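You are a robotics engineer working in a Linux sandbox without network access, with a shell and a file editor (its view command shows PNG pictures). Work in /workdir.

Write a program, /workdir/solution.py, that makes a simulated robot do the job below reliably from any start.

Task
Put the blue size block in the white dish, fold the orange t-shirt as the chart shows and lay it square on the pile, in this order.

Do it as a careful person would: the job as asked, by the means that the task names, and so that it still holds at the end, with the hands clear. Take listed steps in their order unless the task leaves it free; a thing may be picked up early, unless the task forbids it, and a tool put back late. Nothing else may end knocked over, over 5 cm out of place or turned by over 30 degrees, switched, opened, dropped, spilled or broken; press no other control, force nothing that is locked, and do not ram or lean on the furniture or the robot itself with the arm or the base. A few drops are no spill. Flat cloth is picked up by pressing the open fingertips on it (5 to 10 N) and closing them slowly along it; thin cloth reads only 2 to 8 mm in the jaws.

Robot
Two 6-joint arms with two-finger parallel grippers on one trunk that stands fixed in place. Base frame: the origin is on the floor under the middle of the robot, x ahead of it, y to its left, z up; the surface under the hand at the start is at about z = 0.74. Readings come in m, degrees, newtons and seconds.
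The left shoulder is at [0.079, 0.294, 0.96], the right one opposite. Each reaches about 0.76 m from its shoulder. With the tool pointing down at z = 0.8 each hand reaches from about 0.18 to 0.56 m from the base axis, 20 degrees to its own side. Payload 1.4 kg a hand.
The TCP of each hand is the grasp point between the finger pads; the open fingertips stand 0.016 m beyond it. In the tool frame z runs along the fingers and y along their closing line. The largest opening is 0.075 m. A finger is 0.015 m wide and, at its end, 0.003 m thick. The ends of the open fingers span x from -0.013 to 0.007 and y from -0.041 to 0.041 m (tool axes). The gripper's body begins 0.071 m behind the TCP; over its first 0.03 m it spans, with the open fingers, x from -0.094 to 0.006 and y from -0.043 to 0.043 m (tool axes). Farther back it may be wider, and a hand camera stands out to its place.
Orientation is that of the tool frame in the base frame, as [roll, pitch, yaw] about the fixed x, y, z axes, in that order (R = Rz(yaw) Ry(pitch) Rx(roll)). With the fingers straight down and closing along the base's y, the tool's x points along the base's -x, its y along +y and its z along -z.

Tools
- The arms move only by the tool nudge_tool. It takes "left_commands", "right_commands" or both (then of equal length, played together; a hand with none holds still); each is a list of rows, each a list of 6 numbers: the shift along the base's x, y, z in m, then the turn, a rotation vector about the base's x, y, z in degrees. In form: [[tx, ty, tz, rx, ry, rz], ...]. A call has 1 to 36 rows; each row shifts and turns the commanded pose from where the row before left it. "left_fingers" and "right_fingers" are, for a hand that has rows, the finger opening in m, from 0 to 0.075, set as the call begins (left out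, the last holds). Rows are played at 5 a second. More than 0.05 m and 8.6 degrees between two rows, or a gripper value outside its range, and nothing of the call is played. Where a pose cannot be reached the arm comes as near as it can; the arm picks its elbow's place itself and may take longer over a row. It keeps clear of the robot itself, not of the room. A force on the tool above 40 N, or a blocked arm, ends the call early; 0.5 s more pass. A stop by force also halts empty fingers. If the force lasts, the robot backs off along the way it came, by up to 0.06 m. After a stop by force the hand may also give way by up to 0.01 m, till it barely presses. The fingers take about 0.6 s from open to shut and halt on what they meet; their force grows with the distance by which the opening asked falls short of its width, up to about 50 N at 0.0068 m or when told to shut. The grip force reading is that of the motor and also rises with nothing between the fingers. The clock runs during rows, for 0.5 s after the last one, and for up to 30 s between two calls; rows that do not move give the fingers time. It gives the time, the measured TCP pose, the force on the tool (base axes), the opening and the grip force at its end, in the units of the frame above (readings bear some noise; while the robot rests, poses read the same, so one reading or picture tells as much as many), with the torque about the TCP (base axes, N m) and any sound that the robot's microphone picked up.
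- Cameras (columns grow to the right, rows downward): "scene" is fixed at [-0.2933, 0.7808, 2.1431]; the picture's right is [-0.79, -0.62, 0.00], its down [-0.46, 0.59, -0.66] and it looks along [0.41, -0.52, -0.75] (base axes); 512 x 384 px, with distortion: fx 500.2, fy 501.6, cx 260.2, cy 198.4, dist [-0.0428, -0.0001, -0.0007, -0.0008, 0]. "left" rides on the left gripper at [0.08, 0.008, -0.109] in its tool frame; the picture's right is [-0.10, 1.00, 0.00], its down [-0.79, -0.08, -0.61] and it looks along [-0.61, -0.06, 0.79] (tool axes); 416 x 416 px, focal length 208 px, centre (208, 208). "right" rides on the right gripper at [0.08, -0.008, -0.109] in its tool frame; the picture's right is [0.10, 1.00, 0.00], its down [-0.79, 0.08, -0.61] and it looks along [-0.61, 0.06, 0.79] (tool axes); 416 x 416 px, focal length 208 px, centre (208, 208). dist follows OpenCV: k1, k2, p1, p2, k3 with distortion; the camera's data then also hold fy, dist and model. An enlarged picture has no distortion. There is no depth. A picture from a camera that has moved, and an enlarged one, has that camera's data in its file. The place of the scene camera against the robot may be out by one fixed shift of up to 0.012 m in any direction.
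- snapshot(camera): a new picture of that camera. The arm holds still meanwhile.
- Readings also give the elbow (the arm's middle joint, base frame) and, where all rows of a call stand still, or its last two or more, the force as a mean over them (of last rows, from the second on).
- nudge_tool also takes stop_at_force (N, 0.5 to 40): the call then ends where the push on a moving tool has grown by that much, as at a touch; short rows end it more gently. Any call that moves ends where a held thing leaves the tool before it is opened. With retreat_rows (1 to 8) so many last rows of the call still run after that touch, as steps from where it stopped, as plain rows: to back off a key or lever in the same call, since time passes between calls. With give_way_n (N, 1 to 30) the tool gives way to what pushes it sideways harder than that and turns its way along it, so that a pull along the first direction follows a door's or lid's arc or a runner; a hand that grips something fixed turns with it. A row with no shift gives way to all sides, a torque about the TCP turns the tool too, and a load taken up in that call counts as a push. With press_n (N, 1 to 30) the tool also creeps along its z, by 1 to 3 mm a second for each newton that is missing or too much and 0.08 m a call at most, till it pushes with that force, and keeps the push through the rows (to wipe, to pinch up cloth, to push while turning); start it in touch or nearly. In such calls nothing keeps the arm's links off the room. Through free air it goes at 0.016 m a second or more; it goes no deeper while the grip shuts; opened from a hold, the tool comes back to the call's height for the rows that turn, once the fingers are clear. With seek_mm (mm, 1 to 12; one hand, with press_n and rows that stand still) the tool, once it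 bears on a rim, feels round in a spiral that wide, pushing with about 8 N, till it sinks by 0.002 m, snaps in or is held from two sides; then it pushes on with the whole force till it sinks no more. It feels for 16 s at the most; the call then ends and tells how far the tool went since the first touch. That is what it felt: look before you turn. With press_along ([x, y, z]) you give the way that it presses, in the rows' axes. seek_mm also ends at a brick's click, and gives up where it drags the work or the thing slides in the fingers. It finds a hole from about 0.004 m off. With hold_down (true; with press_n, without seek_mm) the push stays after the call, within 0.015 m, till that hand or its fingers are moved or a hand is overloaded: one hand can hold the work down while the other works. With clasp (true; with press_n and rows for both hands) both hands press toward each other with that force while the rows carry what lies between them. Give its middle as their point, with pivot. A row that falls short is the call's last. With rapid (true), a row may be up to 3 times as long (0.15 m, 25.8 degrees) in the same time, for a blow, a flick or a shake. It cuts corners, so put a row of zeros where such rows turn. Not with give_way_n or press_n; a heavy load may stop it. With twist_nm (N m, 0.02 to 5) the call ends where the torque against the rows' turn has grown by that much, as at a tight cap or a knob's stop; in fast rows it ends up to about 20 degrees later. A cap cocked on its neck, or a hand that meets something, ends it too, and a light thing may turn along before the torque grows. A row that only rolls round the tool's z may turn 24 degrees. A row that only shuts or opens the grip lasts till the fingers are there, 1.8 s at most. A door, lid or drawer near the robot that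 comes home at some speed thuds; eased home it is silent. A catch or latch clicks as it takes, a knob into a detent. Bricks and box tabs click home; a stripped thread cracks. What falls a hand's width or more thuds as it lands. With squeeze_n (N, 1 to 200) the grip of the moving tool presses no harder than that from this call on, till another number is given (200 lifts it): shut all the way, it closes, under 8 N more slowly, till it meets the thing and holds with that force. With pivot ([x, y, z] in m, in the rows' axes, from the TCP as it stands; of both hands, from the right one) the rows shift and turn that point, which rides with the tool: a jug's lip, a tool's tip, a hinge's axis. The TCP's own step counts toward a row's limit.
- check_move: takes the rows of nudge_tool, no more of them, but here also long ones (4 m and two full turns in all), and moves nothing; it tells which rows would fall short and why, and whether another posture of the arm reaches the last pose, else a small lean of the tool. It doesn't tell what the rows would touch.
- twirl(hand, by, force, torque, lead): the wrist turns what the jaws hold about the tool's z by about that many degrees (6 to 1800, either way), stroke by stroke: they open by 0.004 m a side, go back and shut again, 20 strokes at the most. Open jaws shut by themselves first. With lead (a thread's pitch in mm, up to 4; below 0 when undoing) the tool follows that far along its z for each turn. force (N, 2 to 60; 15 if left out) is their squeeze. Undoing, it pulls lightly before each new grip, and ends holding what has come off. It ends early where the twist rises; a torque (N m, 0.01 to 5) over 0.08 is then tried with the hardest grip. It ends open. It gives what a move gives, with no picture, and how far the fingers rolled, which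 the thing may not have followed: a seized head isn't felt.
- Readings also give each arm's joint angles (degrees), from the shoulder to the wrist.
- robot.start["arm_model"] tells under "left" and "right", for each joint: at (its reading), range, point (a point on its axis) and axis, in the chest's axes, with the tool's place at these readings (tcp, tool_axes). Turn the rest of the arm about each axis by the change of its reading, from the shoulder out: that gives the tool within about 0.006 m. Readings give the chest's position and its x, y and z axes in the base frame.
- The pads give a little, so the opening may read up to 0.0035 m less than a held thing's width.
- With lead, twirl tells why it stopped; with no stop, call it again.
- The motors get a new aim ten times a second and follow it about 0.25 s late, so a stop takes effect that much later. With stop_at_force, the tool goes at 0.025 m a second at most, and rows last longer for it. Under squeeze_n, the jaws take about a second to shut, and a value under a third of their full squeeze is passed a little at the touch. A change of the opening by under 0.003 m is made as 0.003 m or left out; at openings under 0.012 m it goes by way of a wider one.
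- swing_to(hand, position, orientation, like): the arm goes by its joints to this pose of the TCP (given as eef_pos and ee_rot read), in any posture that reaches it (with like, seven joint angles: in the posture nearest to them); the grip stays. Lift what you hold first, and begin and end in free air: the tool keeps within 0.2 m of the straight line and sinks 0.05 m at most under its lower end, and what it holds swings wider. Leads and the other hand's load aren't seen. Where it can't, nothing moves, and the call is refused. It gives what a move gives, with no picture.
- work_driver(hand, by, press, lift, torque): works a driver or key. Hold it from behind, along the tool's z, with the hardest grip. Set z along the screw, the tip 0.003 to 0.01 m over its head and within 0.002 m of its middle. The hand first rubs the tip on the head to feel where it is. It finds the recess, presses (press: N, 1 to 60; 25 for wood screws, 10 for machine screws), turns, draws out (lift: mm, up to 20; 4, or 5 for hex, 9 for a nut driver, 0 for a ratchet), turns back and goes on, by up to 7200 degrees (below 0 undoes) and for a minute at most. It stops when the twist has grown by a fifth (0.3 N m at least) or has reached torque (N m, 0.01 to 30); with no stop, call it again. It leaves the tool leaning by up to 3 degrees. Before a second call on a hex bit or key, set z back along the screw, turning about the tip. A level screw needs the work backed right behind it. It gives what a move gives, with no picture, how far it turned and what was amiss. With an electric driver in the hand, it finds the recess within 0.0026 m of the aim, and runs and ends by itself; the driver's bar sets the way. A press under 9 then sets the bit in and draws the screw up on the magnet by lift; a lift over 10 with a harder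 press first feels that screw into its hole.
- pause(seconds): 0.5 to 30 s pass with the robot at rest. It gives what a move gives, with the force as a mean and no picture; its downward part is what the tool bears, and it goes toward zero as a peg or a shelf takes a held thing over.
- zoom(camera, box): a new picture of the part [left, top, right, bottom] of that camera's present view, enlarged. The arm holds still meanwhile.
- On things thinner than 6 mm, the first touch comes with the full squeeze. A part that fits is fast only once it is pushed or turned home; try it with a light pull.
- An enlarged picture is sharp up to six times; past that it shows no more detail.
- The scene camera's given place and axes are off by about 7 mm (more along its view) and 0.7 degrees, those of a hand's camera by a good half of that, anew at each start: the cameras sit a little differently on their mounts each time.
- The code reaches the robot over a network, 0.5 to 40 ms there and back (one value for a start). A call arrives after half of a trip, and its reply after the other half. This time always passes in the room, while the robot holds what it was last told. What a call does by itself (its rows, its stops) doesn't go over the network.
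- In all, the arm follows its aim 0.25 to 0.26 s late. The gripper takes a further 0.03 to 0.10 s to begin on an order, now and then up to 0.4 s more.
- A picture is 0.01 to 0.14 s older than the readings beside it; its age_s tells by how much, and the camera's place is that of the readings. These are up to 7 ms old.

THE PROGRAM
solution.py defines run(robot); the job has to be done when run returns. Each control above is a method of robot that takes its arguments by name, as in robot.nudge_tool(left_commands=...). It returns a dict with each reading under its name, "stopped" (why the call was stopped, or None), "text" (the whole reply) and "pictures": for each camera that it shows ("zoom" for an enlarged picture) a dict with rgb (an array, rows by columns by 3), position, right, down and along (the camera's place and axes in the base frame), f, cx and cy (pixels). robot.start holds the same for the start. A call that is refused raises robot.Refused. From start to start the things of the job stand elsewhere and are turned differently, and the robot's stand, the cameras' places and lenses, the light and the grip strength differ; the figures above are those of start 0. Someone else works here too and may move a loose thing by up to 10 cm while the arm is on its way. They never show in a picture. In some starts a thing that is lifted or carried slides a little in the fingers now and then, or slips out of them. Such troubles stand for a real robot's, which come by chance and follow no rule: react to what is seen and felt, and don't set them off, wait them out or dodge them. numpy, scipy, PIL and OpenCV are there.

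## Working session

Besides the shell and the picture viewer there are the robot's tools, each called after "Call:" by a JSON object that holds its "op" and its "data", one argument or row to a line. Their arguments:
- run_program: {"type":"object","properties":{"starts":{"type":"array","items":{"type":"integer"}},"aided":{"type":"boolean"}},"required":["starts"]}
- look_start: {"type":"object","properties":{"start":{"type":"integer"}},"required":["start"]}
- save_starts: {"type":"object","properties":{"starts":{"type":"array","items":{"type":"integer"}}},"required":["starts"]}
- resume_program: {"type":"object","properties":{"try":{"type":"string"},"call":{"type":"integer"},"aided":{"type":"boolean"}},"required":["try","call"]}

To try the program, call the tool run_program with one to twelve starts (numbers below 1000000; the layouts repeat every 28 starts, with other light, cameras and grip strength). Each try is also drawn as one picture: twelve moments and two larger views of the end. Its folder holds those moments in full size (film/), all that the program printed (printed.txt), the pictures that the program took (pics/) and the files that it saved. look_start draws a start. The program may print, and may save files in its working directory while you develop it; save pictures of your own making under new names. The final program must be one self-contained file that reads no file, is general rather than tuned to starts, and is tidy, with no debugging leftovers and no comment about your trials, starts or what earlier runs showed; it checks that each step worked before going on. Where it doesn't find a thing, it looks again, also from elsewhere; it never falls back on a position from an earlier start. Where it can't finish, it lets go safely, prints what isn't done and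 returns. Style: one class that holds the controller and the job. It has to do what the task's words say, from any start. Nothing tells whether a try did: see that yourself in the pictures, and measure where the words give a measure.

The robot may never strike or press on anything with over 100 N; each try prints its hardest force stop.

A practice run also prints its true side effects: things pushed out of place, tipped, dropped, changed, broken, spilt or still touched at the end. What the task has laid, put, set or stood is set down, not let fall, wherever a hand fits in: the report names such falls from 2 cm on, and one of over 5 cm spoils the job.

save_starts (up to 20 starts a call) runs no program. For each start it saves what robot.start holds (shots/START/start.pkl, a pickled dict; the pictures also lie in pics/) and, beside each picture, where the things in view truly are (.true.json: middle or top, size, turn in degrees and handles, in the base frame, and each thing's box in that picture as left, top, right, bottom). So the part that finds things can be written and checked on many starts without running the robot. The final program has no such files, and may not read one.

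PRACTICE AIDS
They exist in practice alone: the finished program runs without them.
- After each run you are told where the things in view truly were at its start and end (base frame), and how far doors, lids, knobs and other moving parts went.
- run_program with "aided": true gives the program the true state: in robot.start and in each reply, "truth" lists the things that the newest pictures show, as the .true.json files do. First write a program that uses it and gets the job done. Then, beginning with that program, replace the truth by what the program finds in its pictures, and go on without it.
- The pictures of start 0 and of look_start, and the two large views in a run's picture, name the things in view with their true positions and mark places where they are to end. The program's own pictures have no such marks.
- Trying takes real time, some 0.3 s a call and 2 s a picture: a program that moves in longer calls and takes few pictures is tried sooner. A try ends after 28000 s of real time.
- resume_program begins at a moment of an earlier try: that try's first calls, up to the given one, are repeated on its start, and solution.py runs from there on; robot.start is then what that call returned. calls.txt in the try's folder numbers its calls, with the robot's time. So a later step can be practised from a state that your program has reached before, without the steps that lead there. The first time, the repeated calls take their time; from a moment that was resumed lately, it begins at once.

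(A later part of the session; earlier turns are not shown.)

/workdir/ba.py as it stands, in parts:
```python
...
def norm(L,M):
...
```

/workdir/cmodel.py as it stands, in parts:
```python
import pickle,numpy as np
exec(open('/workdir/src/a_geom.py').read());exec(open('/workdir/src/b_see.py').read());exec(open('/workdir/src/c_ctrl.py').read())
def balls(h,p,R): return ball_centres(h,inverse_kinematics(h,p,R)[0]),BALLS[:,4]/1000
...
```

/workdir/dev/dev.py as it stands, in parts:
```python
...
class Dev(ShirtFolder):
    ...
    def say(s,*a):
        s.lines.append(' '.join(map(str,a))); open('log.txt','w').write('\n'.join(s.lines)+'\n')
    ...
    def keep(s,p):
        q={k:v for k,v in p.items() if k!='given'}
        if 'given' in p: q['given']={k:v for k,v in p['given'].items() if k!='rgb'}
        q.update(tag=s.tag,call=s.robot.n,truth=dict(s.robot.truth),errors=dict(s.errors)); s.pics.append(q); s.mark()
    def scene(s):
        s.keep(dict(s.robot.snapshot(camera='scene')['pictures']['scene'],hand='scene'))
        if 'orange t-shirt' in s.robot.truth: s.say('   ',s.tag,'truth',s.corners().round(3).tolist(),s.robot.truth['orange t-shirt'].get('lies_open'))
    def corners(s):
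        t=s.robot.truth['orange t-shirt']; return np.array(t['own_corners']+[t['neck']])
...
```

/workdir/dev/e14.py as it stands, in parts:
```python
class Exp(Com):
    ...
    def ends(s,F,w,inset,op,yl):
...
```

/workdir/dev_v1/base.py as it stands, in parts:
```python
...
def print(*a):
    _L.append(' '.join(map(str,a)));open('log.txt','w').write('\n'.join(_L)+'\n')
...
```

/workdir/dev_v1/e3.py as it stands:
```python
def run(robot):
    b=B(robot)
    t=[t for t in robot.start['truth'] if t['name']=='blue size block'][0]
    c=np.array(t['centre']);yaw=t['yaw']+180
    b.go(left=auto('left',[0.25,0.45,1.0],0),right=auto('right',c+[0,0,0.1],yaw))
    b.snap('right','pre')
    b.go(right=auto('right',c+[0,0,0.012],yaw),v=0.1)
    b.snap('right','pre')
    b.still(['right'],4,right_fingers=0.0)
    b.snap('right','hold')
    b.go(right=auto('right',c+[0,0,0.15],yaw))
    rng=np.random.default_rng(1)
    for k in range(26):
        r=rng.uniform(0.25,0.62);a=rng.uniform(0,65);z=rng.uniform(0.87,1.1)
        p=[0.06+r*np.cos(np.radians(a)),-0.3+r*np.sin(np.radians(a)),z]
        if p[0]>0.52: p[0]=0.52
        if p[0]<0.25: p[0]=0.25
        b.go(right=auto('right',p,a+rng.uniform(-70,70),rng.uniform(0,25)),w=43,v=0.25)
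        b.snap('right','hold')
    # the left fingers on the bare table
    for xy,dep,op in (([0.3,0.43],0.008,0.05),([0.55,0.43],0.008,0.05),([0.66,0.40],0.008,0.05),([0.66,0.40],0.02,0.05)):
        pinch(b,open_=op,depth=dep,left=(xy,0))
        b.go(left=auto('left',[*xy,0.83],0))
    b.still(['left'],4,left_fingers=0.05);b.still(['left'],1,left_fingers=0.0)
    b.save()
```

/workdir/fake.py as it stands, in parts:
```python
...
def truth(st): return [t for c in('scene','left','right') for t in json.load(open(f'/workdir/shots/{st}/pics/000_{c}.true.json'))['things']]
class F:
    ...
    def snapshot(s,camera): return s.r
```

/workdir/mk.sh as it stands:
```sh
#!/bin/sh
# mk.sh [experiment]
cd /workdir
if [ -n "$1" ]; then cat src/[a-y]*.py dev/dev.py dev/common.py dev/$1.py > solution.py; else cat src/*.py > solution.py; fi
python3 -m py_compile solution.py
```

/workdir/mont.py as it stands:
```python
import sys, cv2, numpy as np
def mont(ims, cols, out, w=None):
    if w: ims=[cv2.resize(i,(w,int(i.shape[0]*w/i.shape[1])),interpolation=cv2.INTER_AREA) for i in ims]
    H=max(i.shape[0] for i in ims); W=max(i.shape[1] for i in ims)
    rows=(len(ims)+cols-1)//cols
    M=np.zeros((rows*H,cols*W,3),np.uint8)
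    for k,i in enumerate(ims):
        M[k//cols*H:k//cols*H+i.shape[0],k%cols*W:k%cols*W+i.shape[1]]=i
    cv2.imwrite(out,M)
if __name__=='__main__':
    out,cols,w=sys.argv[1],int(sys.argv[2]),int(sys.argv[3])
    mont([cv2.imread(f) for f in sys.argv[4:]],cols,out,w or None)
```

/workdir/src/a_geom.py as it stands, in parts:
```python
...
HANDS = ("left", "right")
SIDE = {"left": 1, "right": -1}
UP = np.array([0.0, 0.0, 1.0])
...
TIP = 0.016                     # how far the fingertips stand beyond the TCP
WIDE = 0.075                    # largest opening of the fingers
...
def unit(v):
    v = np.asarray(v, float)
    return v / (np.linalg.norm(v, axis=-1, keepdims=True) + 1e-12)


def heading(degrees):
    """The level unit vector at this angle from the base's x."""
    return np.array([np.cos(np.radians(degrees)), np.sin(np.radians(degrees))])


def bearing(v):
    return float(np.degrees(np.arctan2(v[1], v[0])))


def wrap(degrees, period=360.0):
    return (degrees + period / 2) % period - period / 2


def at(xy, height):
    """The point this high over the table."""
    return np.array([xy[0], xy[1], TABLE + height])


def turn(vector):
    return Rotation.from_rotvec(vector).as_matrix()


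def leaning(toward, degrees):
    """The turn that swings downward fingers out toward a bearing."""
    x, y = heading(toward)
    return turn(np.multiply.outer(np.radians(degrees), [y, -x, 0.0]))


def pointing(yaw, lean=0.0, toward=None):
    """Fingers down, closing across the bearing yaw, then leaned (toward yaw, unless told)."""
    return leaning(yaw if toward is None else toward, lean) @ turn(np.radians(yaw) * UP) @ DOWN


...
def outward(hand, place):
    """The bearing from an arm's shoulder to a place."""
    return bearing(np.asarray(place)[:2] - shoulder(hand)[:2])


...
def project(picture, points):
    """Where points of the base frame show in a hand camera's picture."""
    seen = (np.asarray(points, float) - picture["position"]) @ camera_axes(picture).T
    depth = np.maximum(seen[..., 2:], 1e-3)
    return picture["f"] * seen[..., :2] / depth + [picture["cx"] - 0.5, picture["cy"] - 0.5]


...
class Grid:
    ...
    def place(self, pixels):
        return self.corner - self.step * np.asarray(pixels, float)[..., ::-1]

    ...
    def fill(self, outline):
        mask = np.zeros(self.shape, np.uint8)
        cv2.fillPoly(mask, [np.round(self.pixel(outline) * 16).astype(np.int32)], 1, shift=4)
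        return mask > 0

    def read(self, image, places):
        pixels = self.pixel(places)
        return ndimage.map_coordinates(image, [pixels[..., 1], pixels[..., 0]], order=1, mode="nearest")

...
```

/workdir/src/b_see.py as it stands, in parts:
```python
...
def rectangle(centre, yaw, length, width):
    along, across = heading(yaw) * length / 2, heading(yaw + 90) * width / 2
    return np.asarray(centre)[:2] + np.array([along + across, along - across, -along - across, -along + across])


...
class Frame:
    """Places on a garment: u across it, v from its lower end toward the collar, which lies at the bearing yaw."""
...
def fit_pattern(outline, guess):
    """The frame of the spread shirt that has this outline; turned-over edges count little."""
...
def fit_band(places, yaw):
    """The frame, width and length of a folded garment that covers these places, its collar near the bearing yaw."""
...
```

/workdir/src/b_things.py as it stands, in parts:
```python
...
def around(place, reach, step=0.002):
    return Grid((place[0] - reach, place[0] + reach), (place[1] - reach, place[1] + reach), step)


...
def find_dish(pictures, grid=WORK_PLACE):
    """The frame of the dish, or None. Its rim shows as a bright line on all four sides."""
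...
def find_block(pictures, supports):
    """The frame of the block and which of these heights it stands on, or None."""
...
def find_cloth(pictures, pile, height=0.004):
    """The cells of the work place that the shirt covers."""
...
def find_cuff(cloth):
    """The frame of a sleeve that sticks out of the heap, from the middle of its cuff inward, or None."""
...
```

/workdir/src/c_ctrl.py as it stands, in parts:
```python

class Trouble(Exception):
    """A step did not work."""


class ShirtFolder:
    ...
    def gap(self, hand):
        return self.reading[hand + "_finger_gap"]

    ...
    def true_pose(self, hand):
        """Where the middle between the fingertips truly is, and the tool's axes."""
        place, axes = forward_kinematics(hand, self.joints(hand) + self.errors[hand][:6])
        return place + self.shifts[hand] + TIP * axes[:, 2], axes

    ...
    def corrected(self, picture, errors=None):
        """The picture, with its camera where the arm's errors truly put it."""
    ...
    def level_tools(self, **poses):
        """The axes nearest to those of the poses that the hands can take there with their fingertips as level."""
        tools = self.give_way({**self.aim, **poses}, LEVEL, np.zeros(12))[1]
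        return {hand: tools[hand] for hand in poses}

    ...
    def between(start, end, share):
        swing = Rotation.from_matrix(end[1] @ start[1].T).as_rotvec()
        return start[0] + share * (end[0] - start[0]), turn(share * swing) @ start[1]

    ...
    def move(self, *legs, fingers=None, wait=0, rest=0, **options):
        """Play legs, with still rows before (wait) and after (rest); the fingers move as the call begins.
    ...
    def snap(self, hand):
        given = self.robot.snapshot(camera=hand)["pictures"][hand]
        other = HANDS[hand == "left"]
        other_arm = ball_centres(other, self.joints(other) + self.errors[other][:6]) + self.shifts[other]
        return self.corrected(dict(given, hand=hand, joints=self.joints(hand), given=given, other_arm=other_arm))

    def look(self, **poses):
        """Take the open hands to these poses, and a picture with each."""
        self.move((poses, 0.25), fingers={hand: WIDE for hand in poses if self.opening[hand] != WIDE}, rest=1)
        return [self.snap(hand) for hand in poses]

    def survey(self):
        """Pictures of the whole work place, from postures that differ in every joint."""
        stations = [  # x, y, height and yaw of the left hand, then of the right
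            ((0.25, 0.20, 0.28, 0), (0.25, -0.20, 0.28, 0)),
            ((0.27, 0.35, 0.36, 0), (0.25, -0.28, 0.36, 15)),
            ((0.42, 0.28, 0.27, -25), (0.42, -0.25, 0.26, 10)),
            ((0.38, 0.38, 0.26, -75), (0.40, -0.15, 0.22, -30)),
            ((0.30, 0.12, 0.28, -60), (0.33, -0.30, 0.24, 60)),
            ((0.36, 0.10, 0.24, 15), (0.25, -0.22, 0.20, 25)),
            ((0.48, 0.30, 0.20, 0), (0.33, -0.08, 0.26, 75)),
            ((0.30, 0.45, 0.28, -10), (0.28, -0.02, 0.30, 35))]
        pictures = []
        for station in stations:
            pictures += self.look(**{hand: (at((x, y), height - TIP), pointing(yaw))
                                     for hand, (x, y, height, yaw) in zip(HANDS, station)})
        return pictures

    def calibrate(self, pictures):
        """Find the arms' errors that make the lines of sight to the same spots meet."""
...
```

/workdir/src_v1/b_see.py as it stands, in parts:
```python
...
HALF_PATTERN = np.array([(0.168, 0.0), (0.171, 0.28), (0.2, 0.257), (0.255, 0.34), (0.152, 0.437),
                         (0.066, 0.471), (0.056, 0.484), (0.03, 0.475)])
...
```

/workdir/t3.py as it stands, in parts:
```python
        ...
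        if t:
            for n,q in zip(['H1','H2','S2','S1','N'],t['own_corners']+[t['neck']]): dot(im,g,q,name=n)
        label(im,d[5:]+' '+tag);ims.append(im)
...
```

View /workdir/v/a.png

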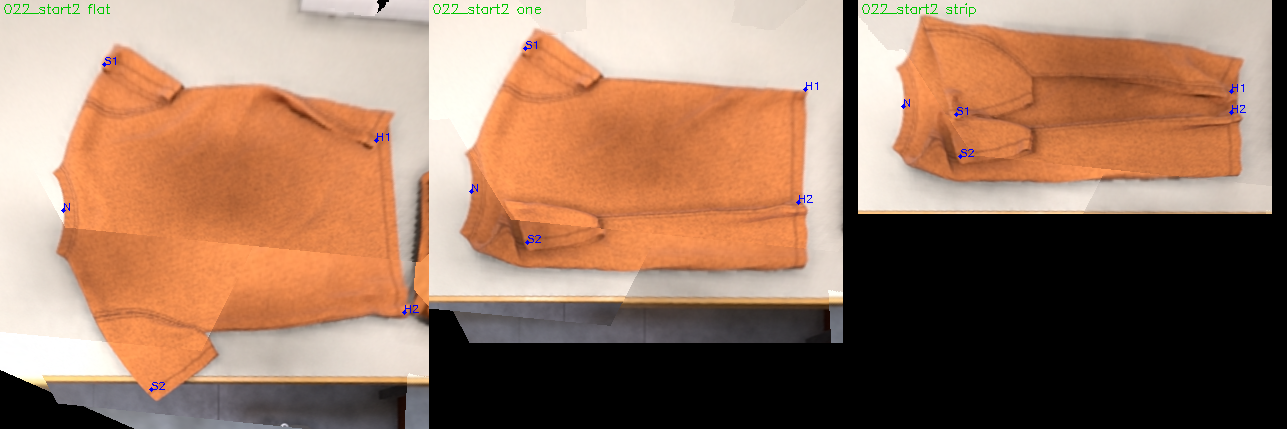

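```bash
cd /workdir && cat > src/d_job.py <<'EOF'

    def overview(self, x, y):
        """The cells that the shirt covers, seen from three places around (x, y)."""
        self.pictures = []
        for dx, dy in ((-0.19, -0.05), (0.0, 0.0), (-0.1, 0.14)):
            self.move(({"left": (at((x + dx, y + dy), 0.29), pointing(0)), "right": PARKED["right"]}, 0.25),
                      fingers={hand: WIDE for hand in HANDS if self.opening[hand] != WIDE}, rest=1)
            self.pictures.append(self.snap("left"))
        return find_cloth(self.pictures, self.pile)

    def search(self, name, finder, pictures):
        """What a finder finds in these pictures or, failing that, in new ones from all around."""
        found = finder(pictures)
        for shift in (0.0, 0.03):
            if found is None:
                found = finder(self.survey(shift))
        if found is None:
            raise Trouble(f"the {name} was not found")
        return found

    def note_pile(self, pile):
        self.pile = pile
        self.obstacles["pile"] = (at(pile.origin, 0), pile.yaw, PILE * [0.5, 0.5, 1] + [0.005, 0.007, 0])
        self.hem_y = max(rectangle(pile.origin, pile.yaw, *PILE[:2])[:, 1].max() + 0.07, 0.0)

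    def take_stock(self):
        """Learn the arms' errors, and find the table's edge and the pile. Returns the pictures."""
        pictures = self.survey()
        if not self.calibrate(pictures):
            pictures += self.survey(0.03)
            if not self.calibrate(pictures):
                raise Trouble("the cameras could not be calibrated")
        pictures = [self.corrected(picture) for picture in pictures]
        self.edge = self.search("table's edge", find_table_edge, pictures)
        self.note_pile(self.search("pile", find_pile, pictures))
        return pictures

    # ------------------------------------------------------------ the block

    def lift_off(self, hands, opening, sweep=None, height=0.09):
        """Open the fingers, brush them out of the cloth by a sweep for each hand, and rise."""
        sweep = {hand: np.r_[(sweep or {}).get(hand, (0, 0)), 0] for hand in hands}
        legs = [({hand: (self.aim[hand][0] + sweep[hand] + rise * UP, self.aim[hand][1]) for hand in hands}, speed)
                for rise, speed in ((0, 0.1), (height, 0.25))]
        self.move(*legs, fingers={hand: opening for hand in hands}, wait=1)

    def block_in(self, pictures):
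        return find_block(pictures, (PILE[2], 0.002))

    def pick_block(self, block, support, lean):
        """Take the block by its ends. Returns the tool's axes in the block's own frame, or None."""
        for _ in range(4):
            axes = pointing(block.yaw, lean)
            pictures = self.look(right=(at(block.origin, support + 0.1), axes), left=PARKED["left"])[:1]
            seen = find_block(pictures, [support])
            if seen and np.linalg.norm(seen[0].origin - block.origin) < 0.015:
                block = seen[0]
                break
            block, support = self.search("block", self.block_in, self.survey())
        axes = pointing(block.yaw, lean)
        self.move(({"right": (at(block.origin, support + 0.04), axes)}, 0.12),
                  ({"right": (at(block.origin, support + 0.007), axes)}, 0.05), rest=1)
        self.move(fingers={"right": 0.0})
        if abs(self.gap("right") - BLOCK[1]) > 0.008:
            self.lift_off(["right"], WIDE)
            return None
        held = turn(np.radians(-block.yaw) * UP) @ self.true_pose("right")[1]
        self.move(({"right": (at(block.origin, support + 0.08), axes)}, 0.15))
        return held

    def put_block(self, dish, held):
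        """Set the held block down in the dish, after a last look at where the dish is."""
        for _ in range(4):
            axes = turn(np.radians(dish.yaw) * UP) @ held
            self.move(({"right": (at(dish.place([0, -0.02]), 0.12), axes)}, 0.2), rest=1)
            if self.gap("right") < BLOCK[0] / 2:
                return dish
            seen = find_dish([self.snap("right")], around(dish.origin, 0.2))
            seen = seen or self.search("dish", find_dish, self.look(left=(at((0.42, 0.15), 0.25), pointing(-50))))
            dish, moved = seen, np.linalg.norm(seen.origin - dish.origin)
            if moved < 0.02:
                break
        axes, spot = turn(np.radians(dish.yaw) * UP) @ held, dish.place([0, -0.003])
        self.move(({"right": (at(spot, 0.045), axes)}, 0.15), ({"right": (at(spot, 0.008), axes)}, 0.03), rest=1)
        self.move(({"right": (at(spot, 0.11), axes)}, 0.15), fingers={"right": WIDE}, wait=3)
        return dish

    def move_block(self, pictures):
        dish = self.search("dish", find_dish, pictures)
        for _ in range(4):
            block, support = self.search("block", self.block_in, pictures)
            if support < PILE[2] and (np.abs(dish.uv(block.origin)) < (DISH - BLOCK)[1::-1] / 2).all():
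                return
            there = self.level_tools(right=(at(dish.origin, 0.01), pointing(dish.yaw)))["right"]
            held = self.pick_block(block, support, min(np.degrees(np.arccos(-there[2, 2])), 35))
            if held is not None:
                dish = self.put_block(dish, held)
            pictures = [self.look(right=(at(dish.origin + shift, 0.22), pointing(0)))[0]
                        for shift in ((-0.12, 0.04), (-0.2, -0.04))]
            dish = self.search("dish", lambda pictures: find_dish(pictures, around(dish.origin, 0.2)), pictures)
        raise Trouble("the block is not in the dish")

    # ------------------------------------------------------------ handling cloth

    def pinch(self, spots, opening, depth=0.007, support=0.0):
        """Press the open fingertips on the cloth at {hand: (place, axes)} and close them. Returns the tools' axes."""
        tools = self.level_tools(**{hand: (at(xy, support), axes) for hand, (xy, axes) in spots.items()})

        def over(height):
            return {hand: (at(spots[hand][0], support + height), tools[hand]) for hand in spots}

        self.move((over(0.07), 0.25), (over(0.022), 0.15), (over(-0.007), 0.03), fingers=dict.fromkeys(spots, opening))
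        touch = {hand: self.true_pose(hand)[0][2] for hand in spots}
        pressed = {hand: (np.r_[spots[hand][0], touch[hand] - depth], tools[hand]) for hand in spots}
        if depth < 0.005:
            self.move((over(0.015), 0.1), (pressed, 0.03))
        self.move((pressed, 0.05), fingers=dict.fromkeys(spots, 0.0), rest=2)
        return tools

    def holds(self, *hands):
        return all(self.gap(hand) > 0.0012 for hand in hands)

    def carry(self, *legs, **options):
        """A move of hands that hold cloth, and must still hold it afterwards."""
        stopped = self.move(*legs, **options)
        if not self.holds(*[hand for hand in HANDS if self.opening[hand] == 0]):
            raise Trouble("the shirt slipped out of the fingers")
        if stopped:
            raise Trouble(f"a move with the shirt was stopped: {stopped}")

    def take(self, find_spots, opening, **options):
        """Pinch the cloth at the spots that a look finds, till each hand holds it. Returns the spots and the tools."""
        for attempt in range(3):
            spots = find_spots()
            tools = self.pinch(spots, opening + 0.005 * attempt, **options)
            if self.holds(*spots):
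                return {hand: spots[hand][0] for hand in spots}, tools
            self.lift_off(spots, opening)
        raise Trouble("the shirt could not be pinched")

    # ------------------------------------------------------------ spreading

    def sleeve_spot(self):
        def cuff_in(pictures):
            return find_cuff(find_cloth(pictures, self.pile))

        for _ in range(3):
            pictures = self.look(left=(at(self.cuff.origin + [0, -0.02], 0.16), pointing(self.cuff.yaw)), right=PARKED["right"])
            last, self.cuff = self.cuff, self.search("sleeve", cuff_in, pictures[:1])
            if np.linalg.norm(self.cuff.origin - last.origin) < 0.03:
                break
        return {"left": (self.cuff.place([-0.026, 0.03]), pointing(self.cuff.yaw))}

    def hem_spot(self):
        """The end of the shirt that trails farthest from the left hand."""
        x = self.aim["left"][0][0]
        for y in (0.01, -0.04):
            cloth = find_cloth(self.look(right=(at((x - 0.02, self.hem_y + y), 0.205), pointing(60, 30))), self.pile)
            if cloth.any():
                outline = WORK_PLACE.outline(cloth)
                far = np.linalg.norm(outline - self.aim["left"][0][:2], axis=1)
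                tip = outline[far > far.max() - 0.005].mean(0)
                near = WORK_PLACE.places[cloth & (np.linalg.norm(WORK_PLACE.places - tip, axis=-1) < 0.06)]
                return {"right": (tip + 0.022 * unit(near.mean(0) - tip), pointing(outward("right", tip)))}
        raise Trouble("the shirt's hem was not found")

    def shake_out(self):
        """Hang the shirt from a sleeve, draw it out, and lay it down stretched from that sleeve to the far hem corner."""
        self.take(self.sleeve_spot, 0.035)
        x, y = max(0.38, self.edge + 0.14), self.hem_y - 0.1

        def left(dy, height):
            return {"left": (at((x, y + dy), height), pointing(0))}, 0.25

        self.carry(({"left": (at(self.aim["left"][0], 0.135), pointing(0))}, 0.25), left(0.1, 0.535), left(0, 0.595), rest=2)
        self.carry(left(0.1, 0.515), left(0.22, 0.465), left(0.36, 0.365), left(0.56, 0.185))
        self.take(self.hem_spot, 0.035)

        def both(place, yaw, span, height):
            return {"right": (at(place, height), pointing(50)),
                    "left": (at(place + span * heading(yaw), height), pointing(yaw - 70))}

        end = np.array([max(self.edge + 0.095, 0.3), self.hem_y - 0.01])
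        start = np.array([max(end[0] - 0.13, 0.2), end[1] + 0.15])
        self.carry((both(np.array([0.33, end[1] + 0.06]), 88, 0.42, 0.265), 0.25),
                   (both(np.array([0.28, end[1] + 0.08]), 88, 0.53, 0.365), 0.2))
        span = np.linalg.norm(self.true_pose("left")[0] - self.true_pose("right")[0]) - 0.005
        self.carry((both(start, 88, span, 0.335), 0.2), rest=1)
        self.carry(*[(both(start + share * (end - start), 88 - 40 * share, span, height), 0.25)
                     for share, height in ((0.2, 0.285), (0.5, 0.205), (0.8, 0.095), (1, 0.025))])
        self.move((both(end, 48, span, 0.145), 0.25), fingers=dict.fromkeys(HANDS, WIDE), wait=2)
        return Frame(end + [0.14, 0.0], 88)

    def look_at_shirt(self, guess):
        cloth = self.overview(*guess.place([-0.01, 0.24]))
        return fit_pattern(WORK_PLACE.outline(cloth)[::2], guess), cloth

    def open_flap(self, shirt, cloth):
        """Turn the far half of the hem, which lies folded over the diagonal, back onto the table."""
        depth = 0.003
        for _ in range(5):
            corner, crease = self.flap_corner(shirt, cloth)
            spot = corner.place([0.014, 0.016])
            tool = self.pinch({"left": (spot, pointing(crease.yaw))}, 0.03, depth)["left"]
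            if self.holds("left") and self.gap("left") < 0.0035:
                break
            depth += -0.0015 if self.holds("left") else 0.0012
            self.lift_off(["left"], 0.035)
        else:
            raise Trouble("the folded-over hem could not be pinched")
        goal = shirt.place([HALF_PATTERN[0, 0] - 0.01, 0.012])
        half = np.linalg.norm(goal - spot) / 2
        self.carry(*[({"left": (at(spot + share * (goal - spot), height), tool)}, 0.2)
                     for share, height in ((0.08, 0.075), (0.5, 0.8 * half - 0.015), (0.85, 0.45 * half - 0.015), (1, 0.018))])
        self.lift_off(["left"], WIDE, height=0.12)

    # ------------------------------------------------------------ folding

    def side_spots(self, shirt, cloth, side):
        """Where to take one side of the shirt, near hem corner and sleeve tip, as (u, v) with u counted outward."""
        uv = shirt.uv(WORK_PLACE.places[cloth & (WORK_PLACE.places[..., 0] > max(self.edge, 0.175))]) * [side, 1]
        hem, sleeve = uv[uv[:, 1] < 0.1], uv[uv[:, 1] > 0.2]
        if min(len(hem), len(sleeve)) == 0:
            raise Trouble("the shirt does not lie spread")
        return {"right": hem[(hem @ [1, -0.7]).argmax()] + [-0.012, 0.018],
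                "left": sleeve[(sleeve @ [1, 0.2]).argmax()] + [-0.022, 0]}

    def fold_side(self, shirt, side, goal):
        """Fold in the near (-1) or far (1) side, having drawn the shirt to the goal frame."""
        grips = {}

        def find_spots():
            nonlocal shirt
            cloth = self.cloth if not grips else self.overview(*shirt.place([0, 0.24]))
            grips.update(self.side_spots(shirt, cloth, side))
            places = {hand: shirt.place(grips[hand] * [side, 1]) for hand in HANDS}
            return {hand: (places[hand], pointing(outward(hand, places[hand]), 25) if side > 0
                           else pointing(shirt.yaw - 90 - 90 * SIDE[hand])) for hand in HANDS}

        places, tools = self.take(find_spots, 0.035)
        if goal is not shirt:
            self.carry(({hand: (at(places[hand], 0.014), tools[hand]) for hand in HANDS}, 0.1),
                       ({hand: (at(goal.place(grips[hand] * [side, 1]), 0.014), tools[hand]) for hand in HANDS}, 0.15))
        (hem_u, hem_v), (sleeve_u, sleeve_v) = grips["right"], grips["left"]
        lands = {"right": np.array([2 * 0.089 - hem_u, hem_v]),
                 "left": np.array([2 * 0.098 - sleeve_u - 0.45 * (sleeve_v - 0.34), 0.335])}

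        def swung(hand, share):
            uv = grips[hand] + (lands[hand] - grips[hand]) * (1 - np.cos(np.pi * share)) / 2
            height = 0.002 + 0.012 * share + 0.35 * (grips[hand] - lands[hand])[0] * np.sin(np.pi * share)
            return at(goal.place(uv * [side, 1]), height), tools[hand]

        self.carry(*[({hand: swung(hand, share) for hand in HANDS}, 0.2) for share in np.arange(1, 7) / 6])
        self.lift_off(HANDS, 0.03, {"right": -side * 0.03 * goal.axes[0]})

    def smooth_corner(self, shirt):
        """Stroke a turned-over far hem corner flat."""
        start, end = shirt.place([0.035, 0.045]), shirt.place([0.19, 0.045])
        axes = self.level_tools(right=(at(end, 0.005), pointing(shirt.yaw - 90, 25)))["right"]
        self.move(*[({"right": (at(place, height), axes), "left": PARKED["left"]}, speed) for place, height, speed in
                    ((start, 0.085, 0.25), (start, 0.025, 0.15), (start, 0.006, 0.04), (end, 0.006, 0.08), (end, 0.085, 0.25))],
                  fingers={"right": 0.045})

    def fold_sides(self, shirt):
        shirt, self.cloth = self.look_at_shirt(shirt)
        goal = Frame((0.405, self.hem_y - 0.015), 88)
        self.fold_side(shirt, -1, goal)
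        self.cloth = self.overview(*goal.place([0.03, 0.24]))
        if self.cloth[WORK_PLACE.fill(goal.place([(0.12, 0.02), (0.16, 0.02), (0.16, 0.12), (0.12, 0.12)]))].mean() < 0.85:
            self.smooth_corner(goal)
            self.cloth = self.overview(*goal.place([0.03, 0.24]))
        self.fold_side(goal, 1, goal)
        return goal

    def take_end(self, guess, half_span, opening, left_yaw):
        """Take the lower end of the folded shirt with both hands. Returns its frame, its length and the tools' axes."""
        seen = {}

        def find_spots():
            cloth = self.overview(*guess.place([0.01, 0.22]))
            frame, seen["width"], seen["length"] = fit_band(WORK_PLACE.places[cloth], guess.yaw)
            seen["frame"], across = frame, frame.yaw - 90
            tools = {"right": leaning(frame.yaw, 12) @ pointing(across + 10, 20),
                     "left": leaning(frame.yaw, 8) @ pointing(across + left_yaw)}
            return {hand: (frame.place([half_span * SIDE[hand], 0.017]), tools[hand]) for hand in HANDS}

        tools = self.take(find_spots, opening, depth=0.01)[1]
        return seen["frame"], seen["length"], tools

    def fold_in_half(self, guess):
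        strip, length, tools = self.take_end(guess, 0.066, 0.052, -10)

        def both(v, height):
            return {hand: (at(strip.place([0.069 * SIDE[hand], v]), height), tools[hand]) for hand in HANDS}, 0.15

        crease_y = np.clip(self.hem_y - 0.025, 0.0, 0.065)
        self.carry(both(-0.02, 0.075), both(crease_y - 0.14 - strip.origin[1], 0.175), rest=1)
        collar = self.collar_of(strip)
        crease = collar - 0.246
        way = length - 0.291
        self.carry(both(crease - 0.02, 0.175), both(crease + 0.45 * way, 0.145), both(crease + 0.8 * way, 0.075),
                   both(crease + way, 0.028))
        self.lift_off(HANDS, 0.02, dict.fromkeys(HANDS, 0.055 * strip.axes[1]))
        return Frame(strip.place([0, crease]), strip.yaw)

    def collar_of(self, strip):
        uv = strip.uv(WORK_PLACE.places[find_cloth([self.snap("right")], self.pile, 0.008)])
        return uv[np.abs(uv[:, 0]) < 0.08, 1].max()

    def look_at_pile(self):
        return [self.look(right=(at(self.pile.origin + shift, 0.29), pointing(yaw)), left=PARKED["left"])[0]
                for shift, yaw in (((0.0, 0.0), 0), ((-0.1, 0.08), 0), ((-0.06, -0.08), 15))]

    def stack(self, guess):
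        """Lift the folded shirt by its crease, turn it, and lay it face up on the pile, collar first."""
        self.note_pile(self.search("pile", find_pile, self.look_at_pile()))
        half_span = 0.075
        packet, length, tools = self.take_end(guess, half_span, 0.048, -40)
        goal = Frame(self.pile.place([0, -PILE[0] / 2]), self.pile.yaw)
        last = {"left": pointing(goal.yaw + 35), "right": pointing(goal.yaw + 60)}

        def both(v, height):
            return {hand: (at(packet.place([half_span * SIDE[hand], v]), height), tools[hand]) for hand in HANDS}, 0.15

        def turned(share):
            middle = packet.place([0, 0.06]) * (1 - share) + goal.place([0, 0.265]) * share
            across = half_span * heading((packet.yaw - 90) * (1 - share) + (goal.yaw + 90) * share)
            return {hand: (at(middle + SIDE[hand] * across, 0.3), self.between((middle, tools[hand]), (middle, last[hand]), share)[1])
                    for hand in HANDS}, 0.15

        def over_pile(v, height):
            return {hand: (at(goal.place([-half_span * SIDE[hand], v]), height), last[hand]) for hand in HANDS}, 0.12

        self.carry(both(0.02, 0.085), both(0.04, 0.185), both(0.06, 0.3))
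        self.carry(*[turned(share) for share in (0.25, 0.5, 0.75, 1)], rest=3)
        self.carry(over_pile(0.255, 0.265), over_pile(0.2, 0.23), over_pile(0.135, 0.175), over_pile(0.085, 0.105),
                   over_pile(0.065, 0.06))
        self.lift_off(HANDS, 0.03, dict.fromkeys(HANDS, -0.01 * goal.axes[1]))

    def spread(self, pictures):
        self.cuff = self.search("sleeve", lambda pictures: find_cuff(find_cloth(pictures, self.pile)), pictures)
        shirt, cloth = self.look_at_shirt(self.shake_out())
        self.open_flap(shirt, cloth)
        return shirt

    def work(self):
        pictures = self.take_stock()
        self.move_block(pictures)
        self.stack(self.fold_in_half(self.fold_sides(self.spread(pictures))))
        self.look_at_pile()
EOF
python3 - <<'EOF'
s=open('/workdir/src/c_ctrl.py').read()
s=s.replace('def survey(self):','def survey(self, shift=0.0):').replace('(at((x, y), height - TIP), pointing(yaw))','(at((x + shift, y), height - TIP), pointing(yaw))')
s=s.replace('\n\nclass Trouble','\n\nPARKED = {"left": (at((0.32, 0.4), 0.27), pointing(0)), "right": (at((0.25, -0.28), 0.245), pointing(30))}\n\n\nclass Trouble',1)
open('/workdir/src/c_ctrl.py','w').write(s)
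EOF
cat > dev/common.py <<'EOF'
def tagged(name,tag):
    def f(s,*a,**k):
        old=s.tag;s.tag=tag(s,*a) if callable(tag) else tag
        try: return getattr(super(Com,s),name)(*a,**k)
        finally: s.tag=old
    return f
class Com(Dev):
    take_stock=tagged('take_stock','survey');move_block=tagged('move_block','block');pick_block=tagged('pick_block','pick');put_block=tagged('put_block','put')
    sleeve_spot=tagged('sleeve_spot','S1');hem_spot=tagged('hem_spot','tip');shake_out=tagged('shake_out','shake');spread=tagged('spread','laid');open_flap=tagged('open_flap','flap')
    fold_sides=tagged('fold_sides','one');fold_side=tagged('fold_side',lambda s,a,side,g:'near' if side<0 else 'far');smooth_corner=tagged('smooth_corner','plough')
    fold_in_half=tagged('fold_in_half','strip');stack=tagged('stack','packet')
    def look_at_shirt(s,g):
        old=s.tag;s.tag='flat' if old=='one' else old
        F,c=super().look_at_shirt(g);s.say('shirt',F.origin,F.yaw,'area',c.sum()*4e-6);s.tag=old;return F,c
    def look_at_pile(s):
        old=s.tag;s.tag='pile' if old=='packet' else 'done'
        P=super().look_at_pile();s.scene();s.tag=old;return P
    def overview(s,x,y):
        c=super().overview(x,y);s.tell();return c
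    def tell(s):
        if 'orange t-shirt' in s.robot.truth: s.say('   ',s.tag,'truth',s.corners().round(3).tolist(),s.robot.truth['orange t-shirt'].get('lies_open'))
    def take_end(s,*a):
        r=super().take_end(*a);s.say('end',r[0].origin,r[0].yaw,r[1]);return r
    def collar_of(s,F):
        old=s.tag;s.tag='collar';v=super().collar_of(F);s.scene();s.tag=old
        s.say('collar',v,'truth',F.uv(s.corners()[4])[1]+0.011 if 'orange t-shirt' in s.robot.truth else None);return v
    def zoom(s,point,size=0.12):
        p=s.robot.snapshot(camera='scene')['pictures']['scene'];c=project(p,point);r=size*p['f']/np.linalg.norm(np.array(p['position'])-point)
        c=np.clip(c,[r*4/3,r],[511-r*4/3,383-r]);box=[int(c[0]-r*4/3),int(c[1]-r),int(c[0]+r*4/3),int(c[1]+r)]
        s.keep(dict(s.robot.zoom(camera='scene',box=box)['pictures']['zoom'],hand='zoom'))
EOF
cat > dev/e16.py <<'EOF'
class Exp(Com):
    def flap_corner(s,shirt,cloth):
        C=s.corners();old=s.tag;s.tag='H1'
        s.look(left=(at(C[0,:2]+[0.01,0],0.13),pointing(0)));s.tag=old
        C=s.corners();a=unit((C[3]-C[1])[:2]);H=C[0,:2];hem=unit(C[1,:2]-H)
        return Frame(H,bearing(hem)+90),Frame(C[1,:2],bearing(a)-90)
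    def go(s): s.work()
EOF
./mk.sh e16 && sed -i 's/^    def state(s): .*/    def state(s): return {k:v for k,v in s.__dict__.items() if k not in("robot","reading","lines","pics","t0","states","resumed","pictures","cloth")}/' dev/dev.py && grep -n "def mark" -A2 dev/dev.py
```

```text
29:    def mark(s):
30-        s.states[s.robot.n]=pickle.loads(pickle.dumps(dict(state=s.state(),truth=s.robot.truth,n=s.robot.n,time=s.reading['time'],pos=np.r_[s.reading['left_eef_pos'],s.reading['right_eef_pos']])))
31-    def say(s,*a):
```

```bash
cd /workdir && ./mk.sh e16 && cat > dry.py <<'EOF'
import sys,os,time,re;sys.path.insert(0,'/workdir')
from fake import *
import lib
os.chdir('/tmp');S.Dev.scene=S.Dev.mark=S.Com.tell=lambda s:None;S.Dev.snap=lambda s,h:None;S.Com.zoom=lambda *a:None
G=S.WORK_PLACE
for st in map(int,sys.argv[1:]):
    f=F(st);T=lib.survey([d for d in lib.SURVEYS if d.endswith(f'start{st}')][0])[1];d=S.Exp(f);t=time.time()
    fr=lambda k,o:S.Frame(T[k]['centre'][:2],S.wrap(T[k]['yaw']+o,180));edge=max(0.157,float(np.round((T['pile']['centre'][0]-0.21)/0.05)*0.05+0.02))
    d.calibrate=lambda P:True;d.corrected=lambda p:p;S.find_table_edge=lambda P:edge;S.find_pile=lambda P:fr('pile',90);S.find_dish=lambda *a:fr('white dish',90)
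    S.find_block=lambda *a:(fr('white dish',90),0.002) if any('put' in l for l in d.lines) else (fr('blue size block',90),0.041)
    S.find_cuff=lambda c:S.Frame(np.array(T['orange t-shirt']['own_corners'][3][:2])+[-0.03,-0.04],-20)
    d.gap=lambda h:0.06 if d.tag in('pick','put') else 0.003
    xc=max(edge+0.235,0.44)
    def cloth(*a):
        if d.tag=='tip': return G.fill(S.rectangle((0.38,d.hem_y+0.2),90,0.42,0.05))
        if d.tag in('laid','flat'): return G.fill(S.Frame((xc,d.hem_y),88).place(S.PATTERN))
        if d.tag=='one': return G.fill(S.Frame((0.405,d.hem_y-0.015),88).place(S.PATTERN*[0.8 if not any('plough' in l for l in d.lines) else 1,1]))
        if d.tag=='strip': return G.fill(S.rectangle((0.405,d.hem_y+0.225),90,0.48,0.19))
        return G.fill(S.rectangle((0.405,np.clip(d.hem_y-0.025,0,0.065)+0.122),90,0.245,0.2))
    S.find_cloth=cloth;d.collar_of=lambda F:np.clip(d.hem_y-0.025,0,0.065)+0.244-F.origin[1]
    d.flap_corner=lambda sh,c:(S.Frame(sh.place([-0.11,0.3]),0),S.Frame((0,0),-42))
    d.go();print(st,time.time()-t,f.t)
    for l in d.lines:
        m=re.search(r'CL n\d+ (-?\d+)/(-?\d+)/(-?\d+)',l)
        if os.environ.get('V') and re.search(os.environ['V'],l) or m and min(map(int,m.groups()))<6: print(re.sub(r' e\[.*?\] gap\S*|rt\d+ ','',l))
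EOF
python3 dry.py 9 18 5 2>&1 | cut -c1-170
```

```text
9 9.722731351852417 179.50000000000003
18 13.172367334365845 185.09999999999997
5 8.895387172698975 180.7
#43 t95.9 near | l [0.184 0.354 0.754]  y-8 l-27 t-40 | r [0.249 0.03  0.754]  y88 l-0 t-0  CL n11 42/5/83
```

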